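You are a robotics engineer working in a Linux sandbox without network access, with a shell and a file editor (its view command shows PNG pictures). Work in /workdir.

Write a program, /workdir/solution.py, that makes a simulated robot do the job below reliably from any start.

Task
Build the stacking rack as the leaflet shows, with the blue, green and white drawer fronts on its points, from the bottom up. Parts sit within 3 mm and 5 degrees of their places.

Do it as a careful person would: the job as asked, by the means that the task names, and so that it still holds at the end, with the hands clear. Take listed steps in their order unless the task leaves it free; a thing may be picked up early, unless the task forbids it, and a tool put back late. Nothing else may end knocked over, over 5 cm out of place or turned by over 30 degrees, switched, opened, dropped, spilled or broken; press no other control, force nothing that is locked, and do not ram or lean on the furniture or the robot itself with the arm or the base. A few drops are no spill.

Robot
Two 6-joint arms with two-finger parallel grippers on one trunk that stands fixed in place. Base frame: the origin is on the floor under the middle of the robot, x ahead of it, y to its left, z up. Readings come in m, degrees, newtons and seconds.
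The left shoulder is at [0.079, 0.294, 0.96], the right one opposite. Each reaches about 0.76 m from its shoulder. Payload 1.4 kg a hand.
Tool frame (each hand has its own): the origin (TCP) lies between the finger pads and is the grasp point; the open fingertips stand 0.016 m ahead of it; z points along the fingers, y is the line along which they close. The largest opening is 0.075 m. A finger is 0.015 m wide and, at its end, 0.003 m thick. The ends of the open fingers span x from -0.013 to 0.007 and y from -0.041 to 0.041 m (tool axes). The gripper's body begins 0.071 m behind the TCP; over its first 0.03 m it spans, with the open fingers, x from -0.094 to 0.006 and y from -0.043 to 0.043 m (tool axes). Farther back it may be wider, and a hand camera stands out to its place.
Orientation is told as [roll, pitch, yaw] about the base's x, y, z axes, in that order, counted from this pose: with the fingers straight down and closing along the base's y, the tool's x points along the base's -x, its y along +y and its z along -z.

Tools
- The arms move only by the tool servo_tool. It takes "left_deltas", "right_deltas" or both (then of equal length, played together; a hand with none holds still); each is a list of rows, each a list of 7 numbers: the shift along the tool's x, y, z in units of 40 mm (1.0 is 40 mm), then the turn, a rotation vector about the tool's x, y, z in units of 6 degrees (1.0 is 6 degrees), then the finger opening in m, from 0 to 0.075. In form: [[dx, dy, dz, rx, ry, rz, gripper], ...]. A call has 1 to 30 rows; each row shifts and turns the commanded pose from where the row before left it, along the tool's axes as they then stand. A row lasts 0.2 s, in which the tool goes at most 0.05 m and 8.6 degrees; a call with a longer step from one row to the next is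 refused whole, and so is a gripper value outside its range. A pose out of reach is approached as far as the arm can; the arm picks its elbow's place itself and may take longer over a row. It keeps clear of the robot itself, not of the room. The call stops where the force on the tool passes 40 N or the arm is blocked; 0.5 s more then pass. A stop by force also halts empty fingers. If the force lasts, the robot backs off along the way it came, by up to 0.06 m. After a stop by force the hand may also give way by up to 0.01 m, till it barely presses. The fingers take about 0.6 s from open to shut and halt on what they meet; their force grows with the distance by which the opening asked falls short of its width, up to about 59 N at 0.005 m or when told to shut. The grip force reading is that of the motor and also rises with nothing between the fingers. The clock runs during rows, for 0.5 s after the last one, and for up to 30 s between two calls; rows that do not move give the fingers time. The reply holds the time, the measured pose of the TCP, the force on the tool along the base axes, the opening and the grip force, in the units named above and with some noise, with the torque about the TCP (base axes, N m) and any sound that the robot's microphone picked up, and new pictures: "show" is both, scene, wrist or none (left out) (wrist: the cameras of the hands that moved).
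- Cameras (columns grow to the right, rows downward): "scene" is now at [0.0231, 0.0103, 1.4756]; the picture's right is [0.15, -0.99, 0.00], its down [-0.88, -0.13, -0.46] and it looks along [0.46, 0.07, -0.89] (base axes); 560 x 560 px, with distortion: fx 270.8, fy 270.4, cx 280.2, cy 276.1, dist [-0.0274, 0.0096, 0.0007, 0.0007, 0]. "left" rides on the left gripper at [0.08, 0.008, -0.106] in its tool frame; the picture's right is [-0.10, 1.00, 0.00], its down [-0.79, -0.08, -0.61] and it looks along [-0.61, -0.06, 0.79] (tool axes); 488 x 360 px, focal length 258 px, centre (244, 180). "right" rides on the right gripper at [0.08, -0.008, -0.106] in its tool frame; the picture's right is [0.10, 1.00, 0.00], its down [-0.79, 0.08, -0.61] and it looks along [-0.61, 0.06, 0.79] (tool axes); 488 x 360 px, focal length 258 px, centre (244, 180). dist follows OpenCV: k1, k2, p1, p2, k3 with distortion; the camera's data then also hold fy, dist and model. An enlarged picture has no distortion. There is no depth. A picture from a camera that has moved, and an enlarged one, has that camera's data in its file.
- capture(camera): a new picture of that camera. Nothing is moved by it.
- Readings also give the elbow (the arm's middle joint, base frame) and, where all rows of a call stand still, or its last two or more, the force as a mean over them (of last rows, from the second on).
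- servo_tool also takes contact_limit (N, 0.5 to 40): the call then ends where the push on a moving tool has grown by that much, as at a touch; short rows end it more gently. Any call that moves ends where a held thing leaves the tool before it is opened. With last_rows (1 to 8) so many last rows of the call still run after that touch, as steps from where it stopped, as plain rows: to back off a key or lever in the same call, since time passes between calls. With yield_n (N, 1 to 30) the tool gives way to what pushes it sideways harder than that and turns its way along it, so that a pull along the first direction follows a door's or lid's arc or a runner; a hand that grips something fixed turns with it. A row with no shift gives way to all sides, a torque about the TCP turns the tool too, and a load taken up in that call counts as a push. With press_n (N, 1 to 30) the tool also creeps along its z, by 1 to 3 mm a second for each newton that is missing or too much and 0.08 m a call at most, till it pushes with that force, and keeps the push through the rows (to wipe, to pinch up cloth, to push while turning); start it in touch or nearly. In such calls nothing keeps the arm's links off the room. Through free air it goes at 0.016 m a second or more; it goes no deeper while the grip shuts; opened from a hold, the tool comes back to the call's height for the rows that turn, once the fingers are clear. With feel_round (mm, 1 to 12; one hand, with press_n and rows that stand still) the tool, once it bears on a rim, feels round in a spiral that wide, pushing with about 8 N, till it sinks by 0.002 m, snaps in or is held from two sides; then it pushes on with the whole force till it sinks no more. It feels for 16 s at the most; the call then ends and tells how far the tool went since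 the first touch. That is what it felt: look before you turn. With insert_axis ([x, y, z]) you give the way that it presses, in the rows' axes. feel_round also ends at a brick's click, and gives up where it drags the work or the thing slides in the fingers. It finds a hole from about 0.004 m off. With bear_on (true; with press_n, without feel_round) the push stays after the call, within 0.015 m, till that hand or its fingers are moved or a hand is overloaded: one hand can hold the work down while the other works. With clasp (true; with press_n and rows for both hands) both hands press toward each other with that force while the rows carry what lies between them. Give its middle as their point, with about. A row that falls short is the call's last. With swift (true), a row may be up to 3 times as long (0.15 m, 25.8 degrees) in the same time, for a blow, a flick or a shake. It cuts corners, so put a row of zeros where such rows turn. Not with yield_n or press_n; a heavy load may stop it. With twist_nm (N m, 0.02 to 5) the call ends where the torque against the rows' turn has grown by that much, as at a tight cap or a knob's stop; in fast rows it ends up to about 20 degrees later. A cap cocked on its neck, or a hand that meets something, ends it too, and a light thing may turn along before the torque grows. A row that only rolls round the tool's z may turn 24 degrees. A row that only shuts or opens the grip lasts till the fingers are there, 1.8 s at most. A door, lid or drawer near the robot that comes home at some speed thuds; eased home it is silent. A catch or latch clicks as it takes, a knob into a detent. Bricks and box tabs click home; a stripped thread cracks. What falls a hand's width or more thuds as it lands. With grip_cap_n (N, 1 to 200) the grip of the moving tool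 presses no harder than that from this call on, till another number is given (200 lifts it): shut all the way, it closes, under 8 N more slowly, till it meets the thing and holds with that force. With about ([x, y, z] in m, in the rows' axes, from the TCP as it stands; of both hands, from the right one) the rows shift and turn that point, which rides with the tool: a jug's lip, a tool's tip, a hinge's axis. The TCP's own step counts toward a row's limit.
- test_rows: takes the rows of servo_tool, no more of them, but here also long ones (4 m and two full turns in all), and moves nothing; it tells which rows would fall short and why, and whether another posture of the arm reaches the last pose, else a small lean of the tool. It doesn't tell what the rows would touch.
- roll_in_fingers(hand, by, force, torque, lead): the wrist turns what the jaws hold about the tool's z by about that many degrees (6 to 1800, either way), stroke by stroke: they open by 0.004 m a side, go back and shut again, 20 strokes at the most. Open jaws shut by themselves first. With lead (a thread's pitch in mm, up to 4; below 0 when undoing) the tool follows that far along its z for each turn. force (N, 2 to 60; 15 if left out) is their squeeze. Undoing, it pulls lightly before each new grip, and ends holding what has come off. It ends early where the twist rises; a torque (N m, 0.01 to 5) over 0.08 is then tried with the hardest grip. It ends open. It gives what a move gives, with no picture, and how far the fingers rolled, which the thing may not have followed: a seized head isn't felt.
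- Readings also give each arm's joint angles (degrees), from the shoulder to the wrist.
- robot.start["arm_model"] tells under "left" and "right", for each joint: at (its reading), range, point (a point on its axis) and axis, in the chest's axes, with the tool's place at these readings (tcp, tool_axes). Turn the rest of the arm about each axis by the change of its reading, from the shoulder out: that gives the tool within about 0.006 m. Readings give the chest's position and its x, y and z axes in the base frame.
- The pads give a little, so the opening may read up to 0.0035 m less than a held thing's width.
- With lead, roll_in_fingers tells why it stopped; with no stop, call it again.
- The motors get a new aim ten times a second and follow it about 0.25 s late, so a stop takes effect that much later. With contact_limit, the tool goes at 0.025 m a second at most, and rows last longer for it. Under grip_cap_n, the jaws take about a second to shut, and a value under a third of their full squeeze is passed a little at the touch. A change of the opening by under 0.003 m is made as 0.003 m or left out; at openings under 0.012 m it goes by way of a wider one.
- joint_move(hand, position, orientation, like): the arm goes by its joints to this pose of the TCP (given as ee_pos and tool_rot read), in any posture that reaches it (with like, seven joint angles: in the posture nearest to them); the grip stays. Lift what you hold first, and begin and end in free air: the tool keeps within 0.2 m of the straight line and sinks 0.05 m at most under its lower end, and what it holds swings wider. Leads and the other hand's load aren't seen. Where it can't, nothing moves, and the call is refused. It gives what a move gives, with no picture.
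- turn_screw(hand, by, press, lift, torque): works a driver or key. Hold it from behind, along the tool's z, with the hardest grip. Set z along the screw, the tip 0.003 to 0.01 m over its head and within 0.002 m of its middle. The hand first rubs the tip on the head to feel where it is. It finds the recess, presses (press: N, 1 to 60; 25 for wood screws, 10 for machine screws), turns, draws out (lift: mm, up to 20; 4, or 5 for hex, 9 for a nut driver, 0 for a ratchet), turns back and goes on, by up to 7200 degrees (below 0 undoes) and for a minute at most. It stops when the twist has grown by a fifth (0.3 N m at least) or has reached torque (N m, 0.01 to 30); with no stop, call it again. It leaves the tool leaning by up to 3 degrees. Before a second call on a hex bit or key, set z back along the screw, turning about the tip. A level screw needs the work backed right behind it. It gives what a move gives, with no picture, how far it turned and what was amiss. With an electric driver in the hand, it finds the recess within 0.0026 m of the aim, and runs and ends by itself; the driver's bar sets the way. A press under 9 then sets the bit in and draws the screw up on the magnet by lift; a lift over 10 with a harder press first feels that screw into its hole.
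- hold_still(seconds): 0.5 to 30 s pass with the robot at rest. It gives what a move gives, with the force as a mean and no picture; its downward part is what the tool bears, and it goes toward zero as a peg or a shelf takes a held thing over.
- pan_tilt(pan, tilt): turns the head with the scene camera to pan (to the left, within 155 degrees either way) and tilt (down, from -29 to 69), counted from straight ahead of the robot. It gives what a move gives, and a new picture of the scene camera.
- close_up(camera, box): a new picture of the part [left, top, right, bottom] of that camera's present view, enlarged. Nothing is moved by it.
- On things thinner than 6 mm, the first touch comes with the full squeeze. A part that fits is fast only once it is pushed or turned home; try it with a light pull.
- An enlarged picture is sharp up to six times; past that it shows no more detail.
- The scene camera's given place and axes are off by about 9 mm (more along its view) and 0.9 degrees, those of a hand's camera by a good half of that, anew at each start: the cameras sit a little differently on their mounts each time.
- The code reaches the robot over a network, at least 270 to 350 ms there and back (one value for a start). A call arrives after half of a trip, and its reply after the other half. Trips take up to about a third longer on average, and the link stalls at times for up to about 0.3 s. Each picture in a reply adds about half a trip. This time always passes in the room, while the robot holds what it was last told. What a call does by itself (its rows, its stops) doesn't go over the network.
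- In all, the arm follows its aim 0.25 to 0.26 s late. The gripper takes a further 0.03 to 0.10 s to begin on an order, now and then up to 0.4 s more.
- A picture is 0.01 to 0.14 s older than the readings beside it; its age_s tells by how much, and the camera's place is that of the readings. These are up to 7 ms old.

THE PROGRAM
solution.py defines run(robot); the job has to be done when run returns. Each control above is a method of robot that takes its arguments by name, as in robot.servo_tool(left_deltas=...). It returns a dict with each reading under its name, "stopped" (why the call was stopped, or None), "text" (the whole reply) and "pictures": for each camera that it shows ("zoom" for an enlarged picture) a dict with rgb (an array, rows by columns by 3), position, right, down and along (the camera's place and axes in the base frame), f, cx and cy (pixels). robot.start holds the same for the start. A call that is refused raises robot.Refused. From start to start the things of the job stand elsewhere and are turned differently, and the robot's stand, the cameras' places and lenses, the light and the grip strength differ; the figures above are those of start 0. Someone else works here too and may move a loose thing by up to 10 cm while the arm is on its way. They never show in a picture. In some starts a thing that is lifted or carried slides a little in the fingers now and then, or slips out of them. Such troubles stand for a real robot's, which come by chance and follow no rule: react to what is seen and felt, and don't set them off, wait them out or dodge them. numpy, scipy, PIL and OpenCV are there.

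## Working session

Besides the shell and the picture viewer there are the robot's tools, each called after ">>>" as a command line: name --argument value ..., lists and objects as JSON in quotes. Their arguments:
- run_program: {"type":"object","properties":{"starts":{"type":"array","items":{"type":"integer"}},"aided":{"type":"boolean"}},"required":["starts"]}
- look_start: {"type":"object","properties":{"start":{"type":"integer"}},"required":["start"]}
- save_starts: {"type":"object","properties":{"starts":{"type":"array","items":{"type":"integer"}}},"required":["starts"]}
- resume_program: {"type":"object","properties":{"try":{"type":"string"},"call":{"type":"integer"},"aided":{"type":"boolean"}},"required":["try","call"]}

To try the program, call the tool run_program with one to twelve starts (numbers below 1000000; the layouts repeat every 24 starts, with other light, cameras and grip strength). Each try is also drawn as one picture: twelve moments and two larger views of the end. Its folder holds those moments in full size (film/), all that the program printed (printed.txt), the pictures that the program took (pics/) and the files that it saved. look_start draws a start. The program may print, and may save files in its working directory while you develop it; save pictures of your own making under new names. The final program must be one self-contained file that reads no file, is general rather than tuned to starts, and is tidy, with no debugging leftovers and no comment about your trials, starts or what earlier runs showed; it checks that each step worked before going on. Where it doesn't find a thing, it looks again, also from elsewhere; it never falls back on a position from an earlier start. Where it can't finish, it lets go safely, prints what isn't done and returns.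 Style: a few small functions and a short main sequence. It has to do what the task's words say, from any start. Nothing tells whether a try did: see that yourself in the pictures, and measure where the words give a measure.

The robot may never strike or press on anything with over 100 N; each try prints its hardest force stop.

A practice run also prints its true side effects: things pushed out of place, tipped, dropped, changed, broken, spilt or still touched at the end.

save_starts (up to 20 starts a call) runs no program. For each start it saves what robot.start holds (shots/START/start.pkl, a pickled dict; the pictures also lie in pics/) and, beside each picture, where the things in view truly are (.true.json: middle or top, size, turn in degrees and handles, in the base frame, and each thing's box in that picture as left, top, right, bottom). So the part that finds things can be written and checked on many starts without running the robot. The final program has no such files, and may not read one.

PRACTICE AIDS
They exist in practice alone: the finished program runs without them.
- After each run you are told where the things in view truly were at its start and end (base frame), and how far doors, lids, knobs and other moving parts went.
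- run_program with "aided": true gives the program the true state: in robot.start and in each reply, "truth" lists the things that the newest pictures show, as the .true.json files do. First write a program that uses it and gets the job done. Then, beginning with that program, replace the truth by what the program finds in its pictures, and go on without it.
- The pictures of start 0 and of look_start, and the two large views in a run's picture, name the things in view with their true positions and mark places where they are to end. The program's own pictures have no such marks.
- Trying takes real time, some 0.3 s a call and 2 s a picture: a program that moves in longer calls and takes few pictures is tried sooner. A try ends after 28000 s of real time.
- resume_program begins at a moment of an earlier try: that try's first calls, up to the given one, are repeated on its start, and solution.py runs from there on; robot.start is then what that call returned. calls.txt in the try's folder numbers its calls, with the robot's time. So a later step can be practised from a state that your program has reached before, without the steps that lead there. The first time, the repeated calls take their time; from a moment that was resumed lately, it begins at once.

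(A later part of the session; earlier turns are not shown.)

```bash
cd /workdir; cat src/h_plan.py
```

```text
# ---------------------------------------------------------------- grips

GAPE = 14 * MM      # how much wider than a part the fingers open
ASIDE = 4.0         # the cost of having to put a part aside; an easy grip costs about 0.3


class Grips:
    """Ways to hold a kind of part, as tool poses in its axes.

    A grip may come in askew, from its entry pose; the jaws then swing the part square.
    """

    def __init__(self, kind, symmetry, rows):
        self.shape, self.turns = SHAPES[kind], turn(2, np.arange(symmetry) * 2 * np.pi / symmetry)
        own = Solids([(self.shape, np.eye(4))])
        rows = [row for row in rows if (own.distance(apply(row[0], HAND[:, :3]), 0.05) > HAND[:, 3] + 5 * MM).all()]
        self.poses, self.swings, self.widths, self.spans, self.costs = (np.array(column) for column in zip(*rows))
        self.entries = self.swings[:, -1] @ self.poses


def grip_row(x, y, floor, heading, pitch, width, cost=0.0, by_tip=False, skew=0, back=0):
    """A grip at (x, y) with the fingertips at the floor's height, or drawn back from there along the fingers.

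    With by_tip the fingertips are at (x, y), and not the TCP.
    """
    tool = turn(1, np.pi - pitch * DEG)
    tips = apply(tool, np.array([[6.5, 0, 16], [-5, 0, 16], [0, 0, 16]]))
    lead = by_tip * tips[0 if pitch > 15 else 2, 0]
    pose = shift(x * MM, y * MM, (floor - tips[:, 2].min()) * MM) @ turn(2, heading * DEG) @ shift(-lead * MM) @ tool
    swing = shift(x * MM) @ turn(2, np.linspace(0, skew, 4) * DEG) @ shift(-x * MM)
    span = width / np.cos(skew * DEG) + 30 * abs(np.tan(skew * DEG))
    return pose @ shift(z=-back * MM), swing, width * MM, span * MM, cost + 0.6 * ((pitch - 15) / 40) ** 2 + abs(skew) / 30


PITCHES = (-40, -25, -10, 0, 10, 18, 26, 34, 42, 48, 54)
GRIPS = {
    'base': Grips('base', 2, [grip_row(x, y, 24, heading, pitch, 10) for x, y in PINS[:2]
                              for heading in range(0, 360, 20) for pitch in (0, 15, 30, 42, 50)]),
    'rail': Grips('rail', 2, [*(grip_row(x, 0, 3, 0, pitch, 26, (x / 50) ** 2, True)
                                for x in (-68, -45, -20, 0, 20, 45) for pitch in PITCHES),
                              *(grip_row(x, 0, 3, 0, pitch, 26, (x / 50) ** 2, True, skew)
                                for x in (-58, -30, 0) for pitch in PITCHES[5:-1] for skew in (-35, -20, 20, 35))]),
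    'tie': Grips('tie', 2, [grip_row(x, 0, 6.5, 0, pitch, 25, ((x + 32) / 25) ** 2 + (pitch / 45) ** 2, True)
                            for x in (-70, -45, -32, -12, 12) for pitch in PITCHES]),
    'post': Grips('post', 24, [*(grip_row(0, 0, 35, 0, pitch, 22) for pitch in PITCHES),
                               *(grip_row(0, 0, 35, 0, pitch, 22, 1.5, back=11) for pitch in (-42, -36, 54, 60))]),
    'front': Grips('front', 2, [grip_row(0, 0, 22, heading, pitch, 22, abs(np.cos(heading * DEG)) ** 0.5 * (pitch / 32) ** 2)
                                for heading in range(0, 180, 15) for pitch in PITCHES[2:]]),
}
RAKES = Grips('tie', 2, [grip_row(-72, 0, 3, 0, pitch, 25, 0, True) for pitch in PITCHES[5:]])
PRESSES = Grips('tie', 2, [grip_row(x, 0, 12, heading, pitch, 0, abs(x) / 30, True)
                           for x in (0, -20) for heading in range(0, 180, 30) for pitch in PITCHES[3:-1]])


class Scene:
    """What has to be kept clear of: fixed things, and parts that can be put aside at a cost."""

    def __init__(self, world, fixed, movable=()):
        self.world, self.placed, self.fixed = world, fixed, Solids(fixed)
        self.movable = {part: Solids([part.placed()]) for part in movable}

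    def gaps(self, balls):
        return {part: solids.distance(balls[..., :3], 0.07) - balls[..., 3] for part, solids in self.movable.items()}

    def blockers(self, balls):
        return [part for part, gaps in self.gaps(balls).items() if gaps.min() <= 0]

    def arm_cost(self, balls):
        """A cost for each set of balls that grows as things come near; infinite if a fixed thing is in the way."""
        def nearness(gaps):
            cost = 12 * (balls[..., 3] * np.clip(1 - gaps / (16 * MM), 0, 1) ** 3).sum(-1)
            return np.where(gaps.min(-1) > 0, np.minimum(cost, ASIDE - 1), np.inf)

        return (nearness(self.world.clearance(balls, self.fixed))
                + sum(np.minimum(nearness(gaps), ASIDE) for gaps in self.gaps(balls).values()))

    def ground_cost(self, balls):
        """The same for a part that slides over the table."""
        edge = np.minimum(self.world.inland[cells(balls)], self.world.leeway[cells(balls)])
        free = (np.minimum(edge, self.fixed.distance(balls[..., :3], 0.07)) > balls[..., 3]).all(-1)
        return np.where(free, 0, np.inf) + sum(ASIDE * (gaps.min(-1) <= 0) for gaps in self.gaps(balls).values())


def ground(shape, poses, margin):
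    """Balls that cover the ground under a run of poses."""
    balls = place_balls(poses, shape.ground + [0, 0, 0, margin])
    return balls.reshape(balls.shape[:-3] + (-1, 4))


def posture_cost(arm, tools, rise):
    """Joint angles for the tool poses, and a cost that grows near the limits, there or the rise higher."""
    q = arm.joints(tools)
    room = np.minimum(arm.room(q), arm.room(arm.joints(shift(z=rise) @ tools)) + 2 * DEG)
    return q, np.where(room > 4 * DEG, 2 * np.exp(-np.abs(room) / (6 * DEG)), np.inf)


def grip_costs(arms, grips, pose, scene=None, taking=False, useful=None, rise=0.02, gape=GAPE):
    """How awkward each arm, turn of the part and grip is at the pose; infinite where it can't be."""
    poses = pose[..., None, :, :] @ grips.turns
    costs = np.full(pose.shape[:-2] + (len(arms), len(grips.turns), len(grips.poses)), np.inf)
    for i, arm in enumerate(arms):
        chosen = np.flatnonzero(np.isfinite(grips.costs if useful is None else useful[i]))
        tools = poses[..., None, :, :] @ (grips.entries if taking else grips.poses)[chosen]
        q, cost = posture_cost(arm, tools, rise)
        openings = (grips.spans if taking else grips.widths)[chosen] + gape
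        for opening in np.unique(openings) if scene else ():
            these = np.isfinite(cost) & (openings == opening)
            if these.any():
                cost[these] += scene.arm_cost(arm.space(q[these], opening))
        costs[..., i, :, :][..., chosen] = cost + taking * grips.costs[chosen]
    askew = grips.spans > grips.widths
    if scene and taking and askew.any():
        costs[..., askew] += scene.ground_cost(ground(grips.shape, poses[:, None, None] @ grips.swings[askew, 1:], 5 * MM))
    return costs


def cheapest(costs):
    return np.unravel_index(np.argmin(costs), costs.shape)


# ---------------------------------------------------------------- the leaflet

class Descent:
    """How a part is lowered onto a seat (mm).

    It is lined up above the seat to within a tolerance, let go at the drop's height after a push beyond it,
    and has arrived if it is lower than a limit and nearer than the slack.
    """

    def __init__(self, above, tolerance, push, limit, slack=9.0, drop=0, gape=GAPE):
        self.above, self.tolerance, self.push, self.limit = above * MM, tolerance * MM, push * MM, limit * MM
        self.slack, self.drop, self.gape = slack * MM, drop * MM, gape
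        self.rise = self.above - self.drop + 8 * MM


DESCENTS = {'rail': Descent(34, 1.4, 2.5, 22), 'post': Descent(22, 1.4, 2.5, 10), 'front': Descent(7, 1.3, 4, 4, slack=2),
            'tie': Descent(22, 1.2, 3.5, 13, drop=11, gape=-5 * MM),
            'table': Descent(12, 4, 5, 7), 'hook': Descent(12, 2, 2.5, 3)}


class Step:
    """One part's seat in the base's axes, and the part that is in it."""

    def __init__(self, name, x, y, z, heading=0):
        self.name, self.kind = name, name.split()[-1]
        self.seat, self.descent = shift(x * MM, y * MM, z * MM) @ turn(2, heading * DEG), DESCENTS[self.kind]
        self.part, self.tries = None, 0

    def done(self):
        return bool(self.part and self.part.step is self)


def leaflet():
    """The steps in the leaflet's order, in groups whose own order is free.

    A front is also in the group after it, since the fingers may shift it then.
    """
    groups = []
    for name, z in zip(FRONTS, (20, 94, 168)):
        front = Step(name, 0, 0, z + 22)
        groups += [[Step('rail', x, 0, z, 90) for x in (-85, 85)], [front],
                   [front, *(Step('post', x, y, z + 12) for x, y in PINS)]]
    groups[-1][1:] = [Step('tie', 0, y, 180) for y in (-64, 64)]
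    return groups


# ---------------------------------------------------------------- plans

class Hold:
    """One arm and one grip: the cheapest in a table of costs by arm, turn of the part and grip."""

    def __init__(self, arms, grips, costs):
        self.side, twist, self.row = cheapest(costs)
        self.arm, self.grips, self.cost = arms[self.side], grips, costs.min()
        self.turn, self.width, self.span = grips.turns[twist], grips.widths[self.row], grips.spans[self.row]
        self.pose, self.entry = self.turn @ grips.poses[self.row], self.turn @ grips.entries[self.row]

    def only(self, costs):
        """The table with nothing left in it but this arm and grip."""
        kept = np.full_like(costs, np.inf)
        kept[self.side, :, self.row] = costs[self.side, :, self.row]
        return kept

    def space(self, poses, gape=GAPE):
        """What the arm takes up when it holds the part at the poses."""
        return self.arm.space(self.arm.joints(poses @ self.pose), self.width + gape).reshape(-1, 4)

    def entry_space(self, pose):
        """What the arm and the swinging part take up as the part is gripped."""
        swing = ground(self.grips.shape, pose @ self.turn @ self.grips.swings[self.row, 1:], 5 * MM)
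        return np.r_[self.arm.space(self.arm.joints(pose @ self.entry), self.span + GAPE),
                     swing if self.span > self.width else NO_BALLS]


def free_spots(world, shape, solids, avoid, random):
    """Poses on the table that are clear of the solids and of the balls to avoid, and the gap around each."""
    x, y, heading = random.uniform((0.2, -0.7, 0), (0.7, 0.95, np.pi), (8000, 3)).T
    spots = world.table.pose() @ shift(x, y) @ turn(2, heading)
    balls = place_balls(spots, shape.ground)
    edge = np.minimum(world.inland[cells(balls)], world.leeway[cells(balls)]) - 10 * MM
    gaps = (np.minimum(edge, solids.distance(balls[..., :3], 0.07)) - balls[..., 3]).min(1)
    top = world.table.pose()[2, 3] + shape.edges[:, 2].max()
    for ball in avoid[avoid[:, 2] - avoid[:, 3] < top + 10 * MM]:
        near = np.flatnonzero((gaps > 0) & (norm(spots[:, :2, 3] - ball[:2]) < 0.2))
        across = np.maximum(norm(balls[near, :, :2] - ball[:2]) - balls[near, :, 3], 0).min(1)
        gaps[near] = np.minimum(gaps[near], np.hypot(across, max(ball[2] - top, 0)) - ball[3] + 4 * MM)
    kept = np.flatnonzero(gaps > 12 * MM)[:500]
    return spots[kept], gaps[kept]


def trail(pose, point, ways, slowness):
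    """Poses through which a part swings into line as it is pulled along each way by one of its points."""
    ways = ways[..., None, :] * np.linspace(0, 1, 9)[:, None]
    first = bearing(-pose[:3, :2] @ point) - bearing(-ways[..., -1:, :])
    lag = np.tan(first / 2)
    angles = 2 * (np.arctan(lag * np.exp(-norm(ways) / slowness)) - np.arctan(lag))
    return shift(ways[..., 0], ways[..., 1]) @ pose @ shift(*point) @ turn(2, angles) @ shift(*-point)


def hook_pose(rail, point, heading):
    """A tie's pose, sloping down along the heading, with its far hole on the rail's point."""
    return upright(rail @ shift(*point, 16 * MM)) @ turn(2, heading) @ turn(1, 10 * DEG) @ shift(-85 * MM)
```

```bash
cd /workdir; cat src/i_hands.py
```

```text
# ---------------------------------------------------------------- taking and putting

NUDGED = spread(6, 6, 0.2, 0.1, 0.1, 4)
SLID = spread(6, 1.5, 6, 2, 7, 3)
RESTING = spread(1.5, 1.5, 0.1, 0.05, 0.05, 1.5)
UNSURE = spread(1, 1, 3, 1.5, 1.5, 0.7)
RAISED = spread(0.5, 0.5, 6, 2, 2, 0.3)
PINNED = spread(0.35, 0.35, 0.2, 0.15, 0.15, 0.2)
DRAGGED = spread(12, 12, 0.1, 0.05, 0.05, 8)
FEELERS = np.array([[0, 0], [0, 0], [2.5, 0], [-2.5, 0], [0, 2], [0, -2]]) * MM   # ahead and aside, try by try


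def approach(arm, tool, height, opening=None):
    """Travels to a place well above the tool pose, and takes a picture there."""
    return arm.travel(arm.nearest(shift(z=height) @ tool), opening, show=True)


def check_place(arm, reply, part, doubt=NUDGED):
    """Looks at a part that is not held, and at everything else in sight."""
    if arm.look(reply, {part: part.doubt(doubt)}).get(part, 0) < 0.5:
        part.misses += 2
        raise Trouble(f'the {part.name} is not where it was expected')


def check_hold(arm, reply, target=None):
    """Looks at the held part, which may have slid, and at the part that it is to go onto."""
    part = arm.held
    arm.world.belief.loosen(part, part.carry(spread(0.4, 0.1, 0.4, 0.1, 0.3, 0.15), arm.pose()))
    shares = arm.look(reply, {part: part.carry(SLID, arm.pose())})
    if shares.get(part, 0) < 0.45 or arm.width < 3 * MM:
        raise Trouble(f'the {part.name} has slipped')
    below = [share for other, share in shares.items() if target in (other, other.parent)]
    if isinstance(target, Part) and (not below or np.mean(below) < 0.5):
        target.misses += 2
        raise Trouble(f'the {target.name} is not where it was expected')


def reach_for(arm, part, entry, opening, tolerance=1.8 * MM):
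    """Brings the fingers down to the entry pose on the part."""
    def miss():
        return (arm.pose() - part.pose() @ entry)[:3, 3]

    check_place(arm, approach(arm, part.pose() @ entry, 0.07, opening), part)
    for learning in (1.0, 0.6, 0.5, 0.5):
        check_place(arm, arm.hover(shift(z=0.022) @ part.pose() @ entry, learning), part)
        if norm(miss()[:2]) < tolerance and abs(miss()[2] - 0.022) < 3 * MM:
            break
    arm.plumb(part.pose() @ entry, 0.022, 0, 6 * MM)
    if miss()[2] > 1.5 * MM:
        arm.plumb(part.pose() @ entry, 0, -min(miss()[2], 5 * MM), 0.01)


def clasp(hold, part):
    """Shuts the fingers on the part. Gives its pose in the tool's axes."""
    arm = hold.arm
    reach_for(arm, part, hold.entry, hold.span + GAPE)
    sits = invert(arm.pose()) @ part.pose() @ hold.entry @ invert(hold.pose)
    sits[1, 3] = invert(hold.pose)[1, 3]
    arm.grip(0.0)
    if not hold.width - 5 * MM < arm.width < hold.width + 3 * MM:
        arm.grip(hold.span + GAPE)
        raise Trouble(f'the fingers missed the {part.name}')
    return sits


def take(hold, part):
    """Grips the part, lifts it, and checks how it sits in the fingers."""
    arm, sits = hold.arm, clasp(hold, part)
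    part.attach(arm, arm.pose() @ sits, spread(2, 0.7, 2, 1, 1.5, 1.5), arm.pose())
    arm.held = part
    check_hold(arm, arm.rise(0.04))


def misfit(part, seat):
    """How far the part's ends are from the seat: sideways, and in height."""
    half = 0.8 * part.shape.solids[0, 3]
    ends = np.array([[-half, 0, 0], [half, 0, 0]])
    misses = apply(part.pose(), ends) - apply(seat, ends)
    return norm(misses[:, :2]).max(), misses[:, 2].max()


def best_turn(arm, seat, descent):
    """Of the held part's equal poses at the seat, the one that suits the arm best."""
    part, world = arm.held, arm.world
    turns = GRIPS[part.kind].turns
    tools = shift(z=descent.drop) @ seat @ turns @ invert(part.local)
    q = arm.joints(tools)
    room = np.minimum(arm.room(q), arm.room(arm.joints(shift(z=descent.above - descent.drop) @ tools)) + 2 * DEG)
    costs = np.where(room > -2 * DEG, np.exp(-np.maximum(room, -2 * DEG) / (4 * DEG)) * 2, np.inf)
    gaps = world.clearance(arm.balls(q, arm.width + descent.gape), world.solids(part))
    costs += np.where(gaps.min(1) > -2.5 * MM, np.exp(-np.maximum(gaps, 0) / (6 * MM)).mean(1) * 30, np.inf)
    if not np.isfinite(costs.min()):
        raise Trouble(f'the {part.name} cannot be brought to its place as it is held')
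    return turns[costs.argmin()]


def line_up(arm, frame, seat, descent):
    """Holds the part right above the seat, by sight."""
    for learning in (1.0, 0.6, 0.5, 0.4, 0.4, 0.4):
        goal = frame.pose() @ seat @ invert(arm.held.local)
        check_hold(arm, arm.hover(shift(z=descent.above) @ goal, learning))
        aside, height = misfit(arm.held, frame.pose() @ seat)
        if aside < descent.tolerance and abs(height - descent.above) < 3 * MM:
            return


def put(arm, frame, seat, descent):
    """Lowers the held part onto a seat that is given in the frame's axes. Gives the seat as it was met.

    Before each try it is held off to the outside, where the camera can see the pins.
    """
    part = arm.held
    seat = seat @ best_turn(arm, frame.pose() @ seat, descent)
    outside = shift(*0.025 * unit(seat[:3, 3] * (X + Y)) * (frame is arm.world.base))
    for ahead, aside in FEELERS:
        check_hold(arm, approach(arm, frame.pose() @ outside @ seat @ invert(part.local), descent.above + 0.03), frame)
        across = unit(arm.pose()[:3, 1] * (X + Y))
        aim = shift(*(ahead * np.cross(across, Z) + aside * across) @ frame.pose()[:3, :3]) @ seat
        line_up(arm, frame, aim, descent)
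        goal = frame.pose() @ aim @ invert(part.local)
        check_hold(arm, arm.plumb(goal, descent.above, descent.drop - descent.push, 3 * MM, show=True))
        aside, height = misfit(part, frame.pose() @ seat)
        if aside < descent.slack and height < descent.limit:
            return seat
        check_hold(arm, arm.rise(descent.above - height + 0.01))
        arm.world.belief.loosen(frame, spread(1, 1, 0, 0, 0, 0.5) * isinstance(frame, Part))
    raise Trouble(f'the {part.name} does not go home')


def release(arm, frame, seat, cov, gape=GAPE):
    """Opens the fingers, draws them up, and looks for the part at the seat."""
    part = arm.held
    arm.grip(arm.width + max(gape + 2 * MM, 3.5 * MM))
    arm.held = None
    part.attach(frame, frame.pose() @ seat, cov, upright(frame.pose() @ seat))
    check_place(arm, arm.rise(0.055), part, 4 * cov)


def set_down(arm, spot):
    """Puts the held part on the table."""
    table = arm.world.table
    release(arm, table, put(arm, table, invert(table.pose()) @ spot, DESCENTS['table']), RESTING)


def let_go(arm):
    """Lowers the held part onto whatever is under it, and opens the fingers."""
    part = arm.held
    points = apply(shift(z=-np.arange(0, 0.4, 4 * MM)) @ part.pose(), part.shape.edges[:, :3])
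    gaps = np.minimum(points[..., 2] - arm.world.table.pose()[2, 3], arm.world.solids(part).distance(points, 0.07))
    depths = np.arange((gaps.min(1) < 0).argmax() + 1) * 4 * MM
    with contextlib.suppress(Trouble):
        arm.drive(arm.nearest(shift(z=-depths) @ arm.pose()))
    arm.grip(arm.width + GAPE)
    arm.held, part.found = None, False
    arm.rise(0.055)


def press(hold, part, seat):
    """Pushes a part that hangs on its pins down to the seat, with shut fingers."""
    arm = hold.arm
    reach_for(arm, part, hold.entry, 0.0)
    arm.plumb(part.pose() @ hold.entry, 0, -misfit(part, seat)[1] - 12 * MM, 4 * MM)
    part.attach(part.parent, seat, UNSURE, seat)
    arm.rise(0.01)
    check_place(arm, arm.rise(0.055), part, 4 * UNSURE)


def drag(hold, part, poses):
    """Slides the part over the table. The joints give under the load, so the aim leads by as much."""
    arm, table = hold.arm, hold.arm.world.table
    tools = poses @ invert(poses[0]) @ part.pose()
    sits = clasp(hold, part)
    way = arm.joints(tools @ invert(sits))
    count = 1 + int(norm((poses[-1] - poses[0])[:3, 3]) / 0.05)
    path = np.concatenate([way[:1], *(np.linspace(a, b, count + 1)[1:] for a, b in zip(way, way[1:])), way[[-1, -1]]])
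    try:
        for a, b in zip(path, path[1:]):
            arm.drive(np.linspace(a, b, 3)[1:])
            arm.lag = np.clip(0.93 * arm.lag + 0.7 * (b - arm.q), -8 * DEG, 8 * DEG)
    finally:
        arm.lag = np.zeros(6)
        arm.drive([arm.q])
        pose = arm.pose() @ sits
        pose = table.pose() @ shift(*pose[:2, 3]) @ turn(2, bearing(pose[:, 0]))
        part.attach(table, pose, DRAGGED, pose)
        arm.grip(hold.span + 2 * GAPE)
    arm.rise(0.1)
    part.misses = 2


def pull(arm, rail, point, heading, way):
    """Hooks the held tie over one of the rail's points, and pulls the rail along the way."""
    table = arm.world.table
    hook = put(arm, rail, invert(rail.pose()) @ hook_pose(rail.pose(), point, heading), DESCENTS['hook'])
    tool = shift(z=-2.5 * MM) @ rail.pose() @ hook @ invert(arm.held.local)
    end = trail(rail.pose(), point, way, 0.16)[-1]
    arm.drive(arm.joints(shift(*np.outer(way, np.linspace(0, 1, 2 + int(norm(way) / (6 * MM))))) @ tool))
    rail.attach(table, end, spread(4, 4, 0.1, 0.05, 0.05, 15), upright(end @ shift(*point)))
    check_place(arm, arm.rise(0.055), rail)
```

```bash
cd /workdir; cat src/j_job.py
```

```text
# ---------------------------------------------------------------- the job

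# Postures for learning an arm's errors: turn aside, distance, height, pitch, side tilt, roll.
SIGHTS = [(0, 0.30, 0.24, 0, 0, 0), (-20, 0.38, 0.19, 10, 15, 45), (20, 0.38, 0.19, 10, -15, -45),
          (0, 0.48, 0.17, 25, 0, 0), (0, 0.28, 0.15, 20, 0, 0)]
SURE = 0.7          # the share of a part's edges that has to match for it to be surely in its place
HANDY = 1.2         # the cost of the hardest seat, up to which the base stands well


class Job:
    """Decides what to do next. Each move's method does one thing, and gives True once nothing is left to do."""

    def __init__(self, robot):
        self.robot, self.world, self.head = robot, World(), None
        self.arms = [Arm(robot, self.world, side) for side in ('left', 'right')]
        self.base, self.site = self.world.base, None
        self.groups = leaflet()
        self.steps = list(dict.fromkeys(step for group in self.groups for step in group))
        self.random, self.failures = np.random.default_rng(0), 0

    # Looking

    def park(self, *but):
        for arm in self.arms:
            if arm not in but and np.abs(arm.q - arm.home).max() > 8 * DEG:
                arm.travel(arm.home)

    def head_view(self):
        self.park()
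        picture = mosaic(self.robot, 'scene', (0, 185, 370), (90, 275), 190, 190)
        self.head = self.head or Frame(self.world.belief, None, camera_pose(picture), spread(9, 9, 15, 1, 1, 1))
        return View(picture, self.head)

    def survey(self, latest=()):
        """Checks the loose and the latest fitted parts with the head, and seeks those that are not in their places."""
        world, view = self.world, self.head_view()
        doubts = {part: part.doubt(4 * UNSURE) for part in world.loose() if part.parent is self.base}
        doubts.update({part: part.doubt(RAISED) for part in latest if not part.slides()})
        shares = world.observe(view, doubts=doubts, limit=2)
        if shares.get(self.base, 1) < SURE:
            detect_rack(world, view)
            shares = world.observe(view, doubts=doubts, limit=2)
        unsure = [part for part in (*world.loose(), *latest) if shares.get(part, 1) < SURE]
        for part in unsure:
            part.found = False
        detect(world, view, LOOKS)
        for part in unsure:
            part.found = part.found or shares[part] > 0.4
            part.step = part.step if part.found else None
        for part in world.parts:
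            part.misses = 0

    def sight(self, arm, ahead, distance, height, pitch, tilt=0, roll=0):
        """Takes the hand to a place over the table, and takes a picture there."""
        pose = (shift(*arm.linkage.hub[:2], self.world.table.pose()[2, 3] + height) @ turn(2, ahead)
                @ shift(distance) @ turn(1, np.pi - pitch * DEG) @ turn(0, tilt * DEG) @ turn(2, roll * DEG))
        self.park(arm)
        return arm.travel(arm.nearest(pose), show=True)

    def prepare(self):
        """Maps the table, and looks at the parts from several postures, which tells the arms' and cameras' errors."""
        world = self.world
        self.robot.pan_tilt(pan=12, tilt=57)
        view = self.head_view()
        detect(world, view, [name for name in LOOKS if name != 'post'])
        if not world.known():
            raise Trouble('no parts are to be seen')
        for _ in range(3):
            map_table(world, view)
            detect(world, view, LOOKS)
        for arm in self.arms[::-1]:
            places = np.array([part.pose()[:2, 3] for part in world.known()]) - arm.linkage.hub[:2]
            ahead = bearing((places / norm(places)[:, None] ** 4).sum(0))
            for aside, *posture in SIGHTS:
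                arm.look(self.sight(arm, ahead + aside * DEG, *posture), limit=0.7)
        if world.missing():
            self.seek()
        return True

    def seek(self):
        """Looks for the missing parts from elsewhere, with the hands' cameras."""
        for arm, ahead, pitch in itertools.product(self.arms, (-35, 0, 35), (-15, 15)):
            if self.world.missing():
                with contextlib.suppress(Trouble):
                    self.sight(arm, (ahead + self.random.uniform(-12, 12)) * DEG, 0.36, 0.29, pitch)
                    view = View(mosaic(self.robot, arm.side, (0, 240), (0, 130), 248, 183), arm.camera)
                    self.world.observe(view, arm.fingers(), limit=0.7)
                    detect(self.world, view, LOOKS, arm.fingers())

    # Weighing the choices

    def scene(self, part, keep=()):
        """Everything but the part; loose parts can be put aside unless they are to be kept."""
        movable = self.world.loose(part, *keep)
        return Scene(self.world, [other.placed() for other in self.world.known(part, *movable)], movable)

    def rack_pose(self):
        return self.base.pose() if self.site is None else self.site

    def rack(self, last):
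        """The rack as it will stand when that step's turn has come."""
        earlier = self.steps[:self.steps.index(last)]
        return [(self.base.shape, self.rack_pose()), *((SHAPES[step.kind], self.rack_pose() @ step.seat) for step in earlier)]

    def last_step(self, part):
        return [step for step in self.steps if step.name == part.name][-1]

    def picks(self, part, scene, grips=None):
        """The costs of taking the part; after failures they are shuffled a little, so that other ways get tried."""
        costs = grip_costs(self.arms, grips or GRIPS[part.kind], part.pose(), scene, taking=True)
        return costs + 0.6 * min(self.failures, 4) * self.random.random(costs.shape)

    def seat_costs(self, step, scene):
        pose = shift(z=step.descent.drop) @ self.rack_pose() @ step.seat
        return grip_costs(self.arms, GRIPS[step.kind], pose, scene, rise=step.descent.rise, gape=step.descent.gape)

    def find_spot(self, part, grips, picks, avoid=NO_BALLS, step=None):
        """The best place on the table for the part: the cost of getting it there and onward, the pose, the hold."""
        step = step or self.last_step(part)
        others = [other.placed() for other in self.world.known(part)]
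        now, later = Scene(self.world, others), Scene(self.world, others + self.rack(step))
        seats = np.minimum(self.seat_costs(step, Scene(self.world, self.rack(step))).min(1, keepdims=True), ASIDE + 2)
        spots, gaps = free_spots(self.world, part.shape, later.fixed, avoid, self.random)

        def costs(i, now=None, later=None):
            there = grip_costs(self.arms, grips, spots[i], now, useful=picks.min(1)).min(-2, keepdims=True)
            onward = (grip_costs(self.arms, GRIPS[part.kind], spots[i], later, taking=True) + seats).min()
            return picks + there + onward + 3 * np.exp(-gaps[i] / 0.015)

        rough = np.array([costs(i).min() for i in range(len(spots))])
        best = np.inf, None, None
        for i in np.argsort(rough)[:60]:
            if rough[i] < best[0] - 0.4:
                hold = Hold(self.arms, grips, costs(i, now, later))
                best = min(best, (hold.cost, spots[i], hold), key=lambda option: option[0])
        return best

    def plan_pull(self, rail, scene):
        """The best way to rake the rail into reach: cost, hold on the tie, tie, point, heading, way, space."""
        shares, pulls = np.linspace(0, 1, 5), []
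        for arm, point in itertools.product(self.arms, np.outer(POINTS, X[:2]) * MM):
            out = (rail.pose() @ shift(*point))[:2, 3] - arm.linkage.hub[:2]
            for aside, length in itertools.product((-60, -30, 0, 30, 60), (0.05, 0.1, 0.16)) if norm(out) < 0.85 else ():
                way = -length * turn(2, bearing(out) + aside * DEG)[:3, 0]
                poses = np.array([trail(rail.pose(), point, way, slowness)[2::2] for slowness in (0.11, 0.3)])
                swept = ground(rail.shape, poses.reshape(-1, 4, 4), 10 * MM)
                cost = scene.ground_cost(swept) + 5 * length + abs(aside) / 90
                if np.isfinite(cost):
                    cost += np.mean([min(grip_costs(self.arms, GRIPS['rail'], pose, scene, True).min(), 3 * ASIDE)
                                     for pose in poses[:, -1]])
                    pulls.append((cost, arm, point, bearing(out), way, swept))
        best = (np.inf,)
        for tie in (part for part in self.world.loose() if part.kind == 'tie'):
            picks = self.picks(tie, self.scene(tie, [rail]), RAKES)
            rest = Scene(self.world, scene.placed, [part for part in scene.movable if part is not tie])
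            for cost, arm, point, ahead, way, swept in sorted(pulls, key=lambda option: option[0]):
                for heading in ahead + np.array([0, -25, 25]) * DEG if cost + picks.min() < best[0] else ():
                    ties = shift(*np.outer(way, shares)) @ hook_pose(rail.pose(), point, heading)
                    held = place_balls(ties, tie.shape.ground + [0, 0, 0, 3 * MM])
                    costs = grip_costs(self.arms, RAKES, ties, rest)[:, :, :1].max(0) + picks
                    costs[1 - self.arms.index(arm)] = np.inf
                    hold = Hold(self.arms, RAKES, costs + cost + rest.ground_cost(held.reshape(-1, 4)))
                    if hold.cost < best[0]:
                        space = np.r_[swept, held.reshape(-1, 4), hold.space(ties @ hold.turn)]
                        best = hold.cost, hold, tie, point, heading, way, space
        return best

    def plan_site(self):
        """The best way to pull the base by a pin to where its seats are in easy reach: cost, path, hold, space."""
        start, scene, grips = self.base.pose(), self.scene(self.base), GRIPS['base']
        ways = np.outer(np.geomspace(0.03, 0.3, 10), turn(2, np.arange(0, 360, 15) * DEG)[:, :3, 0]).reshape(-1, 3)
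        picks, best = self.picks(self.base, scene), (np.inf,)
        for pin in np.array(PINS) * MM:
            at_pin = np.where(norm((grips.turns[:, None] @ grips.poses)[..., :2, 3] - pin) < MM, picks, np.inf)
            paths = trail(start, pin, ways, 0.22)
            costs = np.array([scene.ground_cost(ground(self.base.shape, path[1:], 14 * MM)) for path in paths]) / 2
            free = np.isfinite(costs)
            sites = self.site_costs(paths[free, -2:]).max(1)
            costs[free] += 8 * norm(ways[free]) + 2 * sites + 2 * (sites > HANDY)
            for i in np.argsort(costs)[:30]:
                if costs[i] + at_pin.min() < best[0] - 0.2:
                    along = grip_costs(self.arms, grips, paths[i, 2::3], scene, useful=at_pin.min(1)).max(0)
                    hold = Hold(self.arms, grips, costs[i] + at_pin + along)
                    if hold.cost < best[0]:
                        space = np.r_[hold.space(paths[i]), ground(self.base.shape, paths[i, 1:], 14 * MM)]
                        best = hold.cost, paths[i], hold, space
        return best

    def site_costs(self, sites):
        """How awkward the hardest of the top seats is, for each pose of the base; failing all else, nearer is better."""
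        worst = 0
        for step in self.steps[-5:]:
            grips = GRIPS[step.kind]
            costs = grip_costs(self.arms[:1], grips, sites @ step.seat, useful=[np.where(grips.costs < 1.5, 0, np.inf)],
                               rise=step.descent.above + 8 * MM)
            worst = np.maximum(worst, (costs + grips.costs).min((-3, -2, -1)))
        return np.minimum(worst, 15 * norm(sites[..., :2, 3] - self.arms[0].linkage.hub[:2]))

    # Moves

    def clear(self, scene, space, keep, avoid=NO_BALLS):
        """Puts aside one of the parts that stand in the space. Gives True if there was none."""
        blockers = scene.blockers(space)
        if blockers:
            part = min(blockers, key=lambda part: self.picks(part, self.scene(part, keep)).min())
            self.put_aside(part, keep, np.r_[avoid, space])
        return not blockers

    def put_aside(self, part, keep=(), avoid=NO_BALLS, step=None):
        scene = self.scene(part, keep)
        picks = self.picks(part, scene)
        if not np.isfinite(picks.min()):
            return self.rake(part, keep, avoid)
        cost, spot, hold = self.find_spot(part, GRIPS[part.kind], picks, avoid, step)
        if not np.isfinite(cost):
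            raise Trouble(f'there is no room to put the {part.name} aside')
        if self.clear(scene, hold.entry_space(part.pose()), (*keep, part), avoid):
            self.park(hold.arm)
            take(hold, part)
            set_down(hold.arm, spot)

    def lay_down(self, arm, avoid=NO_BALLS):
        """Puts what the arm holds on the best free spot."""
        part = arm.held
        grips = Grips(part.kind, len(GRIPS[part.kind].turns), [(invert(part.local), np.eye(4)[None], arm.width, arm.width, 0.0)])
        picks = np.where([[[other is arm]] for other in self.arms], 0, np.inf)
        cost, spot, _ = self.find_spot(part, grips, picks, avoid)
        if not np.isfinite(cost):
            raise Trouble(f'there is no room to put the {part.name} down')
        set_down(arm, spot)

    def rake(self, rail, keep=(), avoid=NO_BALLS):
        """Pulls a rail that is out of reach nearer, with a tie for a hook."""
        plan = self.plan_pull(rail, self.scene(rail, keep)) if rail.kind == 'rail' else (np.inf,)
        if not np.isfinite(plan[0]):
            raise Trouble(f'a {rail.name} is out of reach')
        _, hold, tie, point, heading, way, space = plan
        if self.clear(self.scene(tie, (*keep, rail)), np.r_[space, hold.entry_space(tie.pose())], (*keep, rail, tie), avoid):
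            self.park(hold.arm)
            take(hold, tie)
            pull(hold.arm, rail, point, heading, way)
            self.lay_down(hold.arm, np.r_[avoid, space])

    def move_base(self):
        """Slides the base to where the arm reaches all of its seats."""
        self.site = None
        if not self.base.found:
            self.seek()
        if not self.base.found:
            raise Trouble('the base is not to be seen')
        if self.site_costs(self.base.pose()) < HANDY + 0.3:
            return True
        plan = self.plan_site()
        if not np.isfinite(plan[0]):
            raise Trouble('the base cannot be brought into reach')
        _, path, hold, space = plan
        self.site = path[-1]
        if self.clear(self.scene(self.base), space, ()):
            self.park(hold.arm)
            drag(hold, self.base, path)

    def cut_off(self, part):
        """Whether the growing rack will stand in the way of fetching the part."""
        scene = Scene(self.world, self.rack(self.last_step(part)))
        return (grip_costs(self.arms, GRIPS[part.kind], part.pose(), scene, taking=True).min() > ASIDE
                and (part.kind != 'rail' or self.plan_pull(part, scene)[0] > 2.5 * ASIDE))

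    def rescue(self):
        """Moves a part away that the growing rack would cut off."""
        part = next(filter(self.cut_off, self.world.loose()), None)
        return part is None or self.put_aside(part)

    def fit(self, group):
        """Works toward the group's next step: its front first, then the farthest."""
        left = [step for step in group if not step.done()]
        if not left:
            return self.inspect(group)
        far = {step: norm((self.base.pose() @ step.seat)[:2, 3] - self.arms[0].linkage.hub[:2]) for step in left}
        step = max(left, key=lambda step: (step.kind == 'front', far[step]))
        stock = [part for part in self.world.loose() if part.name == step.name]
        if not stock:
            self.seek()
            raise Trouble(f'a {step.name} was not to be seen')
        grips, options = GRIPS[step.kind], []
        later = Scene(self.world, self.rack(self.last_step(stock[0])))
        for part in stock:
            scene = self.scene(part)
            picks, seats = self.picks(part, scene), self.seat_costs(step, scene)
            hold = Hold(self.arms, grips, picks + seats.min(1, keepdims=True))
            urgent = grip_costs(self.arms, grips, part.pose(), later, taking=True).min() > ASIDE
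            cost = min(hold.cost, picks.min() + ASIDE + 1.5) - 2 * urgent
            options.append((cost, part, scene, hold, Hold(self.arms, grips, hold.only(seats)), picks.min()))
        cost, part, scene, hold, seated, pick = min(options, key=lambda option: option[0])
        if not np.isfinite(cost):
            return self.rake(min(stock, key=lambda part: min(norm(part.pose()[:2, 3] - arm.linkage.hub[:2]) for arm in self.arms)))
        if hold.cost > pick + ASIDE + 1.5:
            return self.put_aside(part, step=step)
        seat = shift(z=step.descent.drop) @ self.base.pose() @ step.seat
        space = np.r_[hold.entry_space(part.pose()), seated.space(seat, step.descent.gape), ground(part.shape, seat[None], 0)]
        if self.clear(scene, space, (part,)):
            self.park(hold.arm)
            take(hold, part)
            self.mount(hold.arm, step)

    def mount(self, arm, step):
        """Puts the held part on the rack."""
        part = arm.held
        self.world.belief.loosen(self.base, spread(0.4, 0.4, 0, 0, 0, 0.15))
        seat = put(arm, self.base, step.seat, step.descent)
        release(arm, self.base, seat, RESTING if step.kind == 'front' else UNSURE, step.descent.gape)
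        self.settle(part, step)
        self.failures = 0

    def settle(self, part, step):
        """Presses a part down if it hangs on its pins, and counts it as fitted if it then sits right."""
        def seat():
            seats = self.base.pose() @ step.seat @ GRIPS[step.kind].turns
            return seats[norm((seats - part.pose())[:, :3, 0]).argmin()]

        step.tries += 1
        aside, height = misfit(part, seat())
        if part.kind in ('rail', 'tie') and aside < 3 * MM and 2 * MM < height < step.descent.above - 8 * MM:
            hold = Hold(self.arms, PRESSES, self.picks(part, self.scene(part, self.world.parts), PRESSES))
            if np.isfinite(hold.cost):
                self.park(hold.arm)
                press(hold, part, seat())
                aside, height = misfit(part, seat())
        if aside > 5 * MM or height > 2.5 * MM:
            raise Trouble(f'the {part.name} does not sit right')
        if part.kind != 'front':
            part.attach(self.base, seat(), PINNED, seat())
        step.part, part.step = part, step

    def inspect(self, group):
        """Measures the group's parts with the head. A front that is off its seat counts as loose again."""
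        for step in group:
            self.world.belief.loosen(step.part, RESTING * (step.kind == 'front'))
        self.survey([step.part for step in group])
        off = [step for step in group if step.done()
               and norm((invert(step.seat) @ step.part.local)[:3, 3]) > min(1.5 + 0.3 * step.tries, 2.7) * MM]
        for step in off:
            step.part.step = None
        for step in off:
            if step.kind != 'front':
                self.settle(step.part, step)
        return not off and all(step.done() for step in group)

    def recover(self):
        """Frees the hands after a move that failed."""
        for arm in self.arms:
            if arm.held:
                arm.grip(0.0)
            if arm.held and arm.width < 5 * MM:
                arm.held.found, arm.held = False, None
            if np.abs(arm.q - arm.home).max() > 8 * DEG:
                arm.rise(0.04)
            if arm.held:
                self.lay_down(arm)

    def repeat(self, move, *arguments):
        """Makes the move until nothing is left for it to do; after a failure it frees the hands and looks again."""
        failed = False
        for _ in range(40):
            try:
                if failed:
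                    self.recover()
                if self.head and (failed or any(part.misses > 1 or not part.found for part in self.world.parts if not part.step)):
                    self.survey()
                failed = False
                if move(*arguments):
                    return
            except (Trouble, self.robot.Refused) as trouble:
                print(f'Trouble: {trouble}.')
                failed, self.failures = True, self.failures + 1
                if self.failures > 10:
                    break
        raise Trouble('the work makes no headway')

    def build(self):
        if not any(step.done() for step in self.steps):
            self.repeat(self.move_base)
        for group in self.groups:
            if not all(step.done() for step in group):
                if group is not self.groups[0]:
                    self.repeat(self.rescue)
                self.repeat(self.fit, group)

    def finish(self):
        """Frees the hands, draws them back, and tells what is not done."""
        if any(arm.held for arm in self.arms):
            with contextlib.suppress(Trouble, self.robot.Refused):
                self.recover()
        with contextlib.suppress(Trouble, self.robot.Refused):
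            for arm in self.arms:
                if arm.held:
                    let_go(arm)
            self.park()
        left = [step.name for step in self.steps if not step.done()]
        print('Not fitted: ' + ', '.join(left) + '.' if left else 'The rack is built.')


def run(robot):
    job = Job(robot)
    try:
        job.repeat(job.prepare)
        job.build()
    except Trouble as trouble:
        print(f'Giving up: {trouble}.')
    finally:
        job.finish()
```

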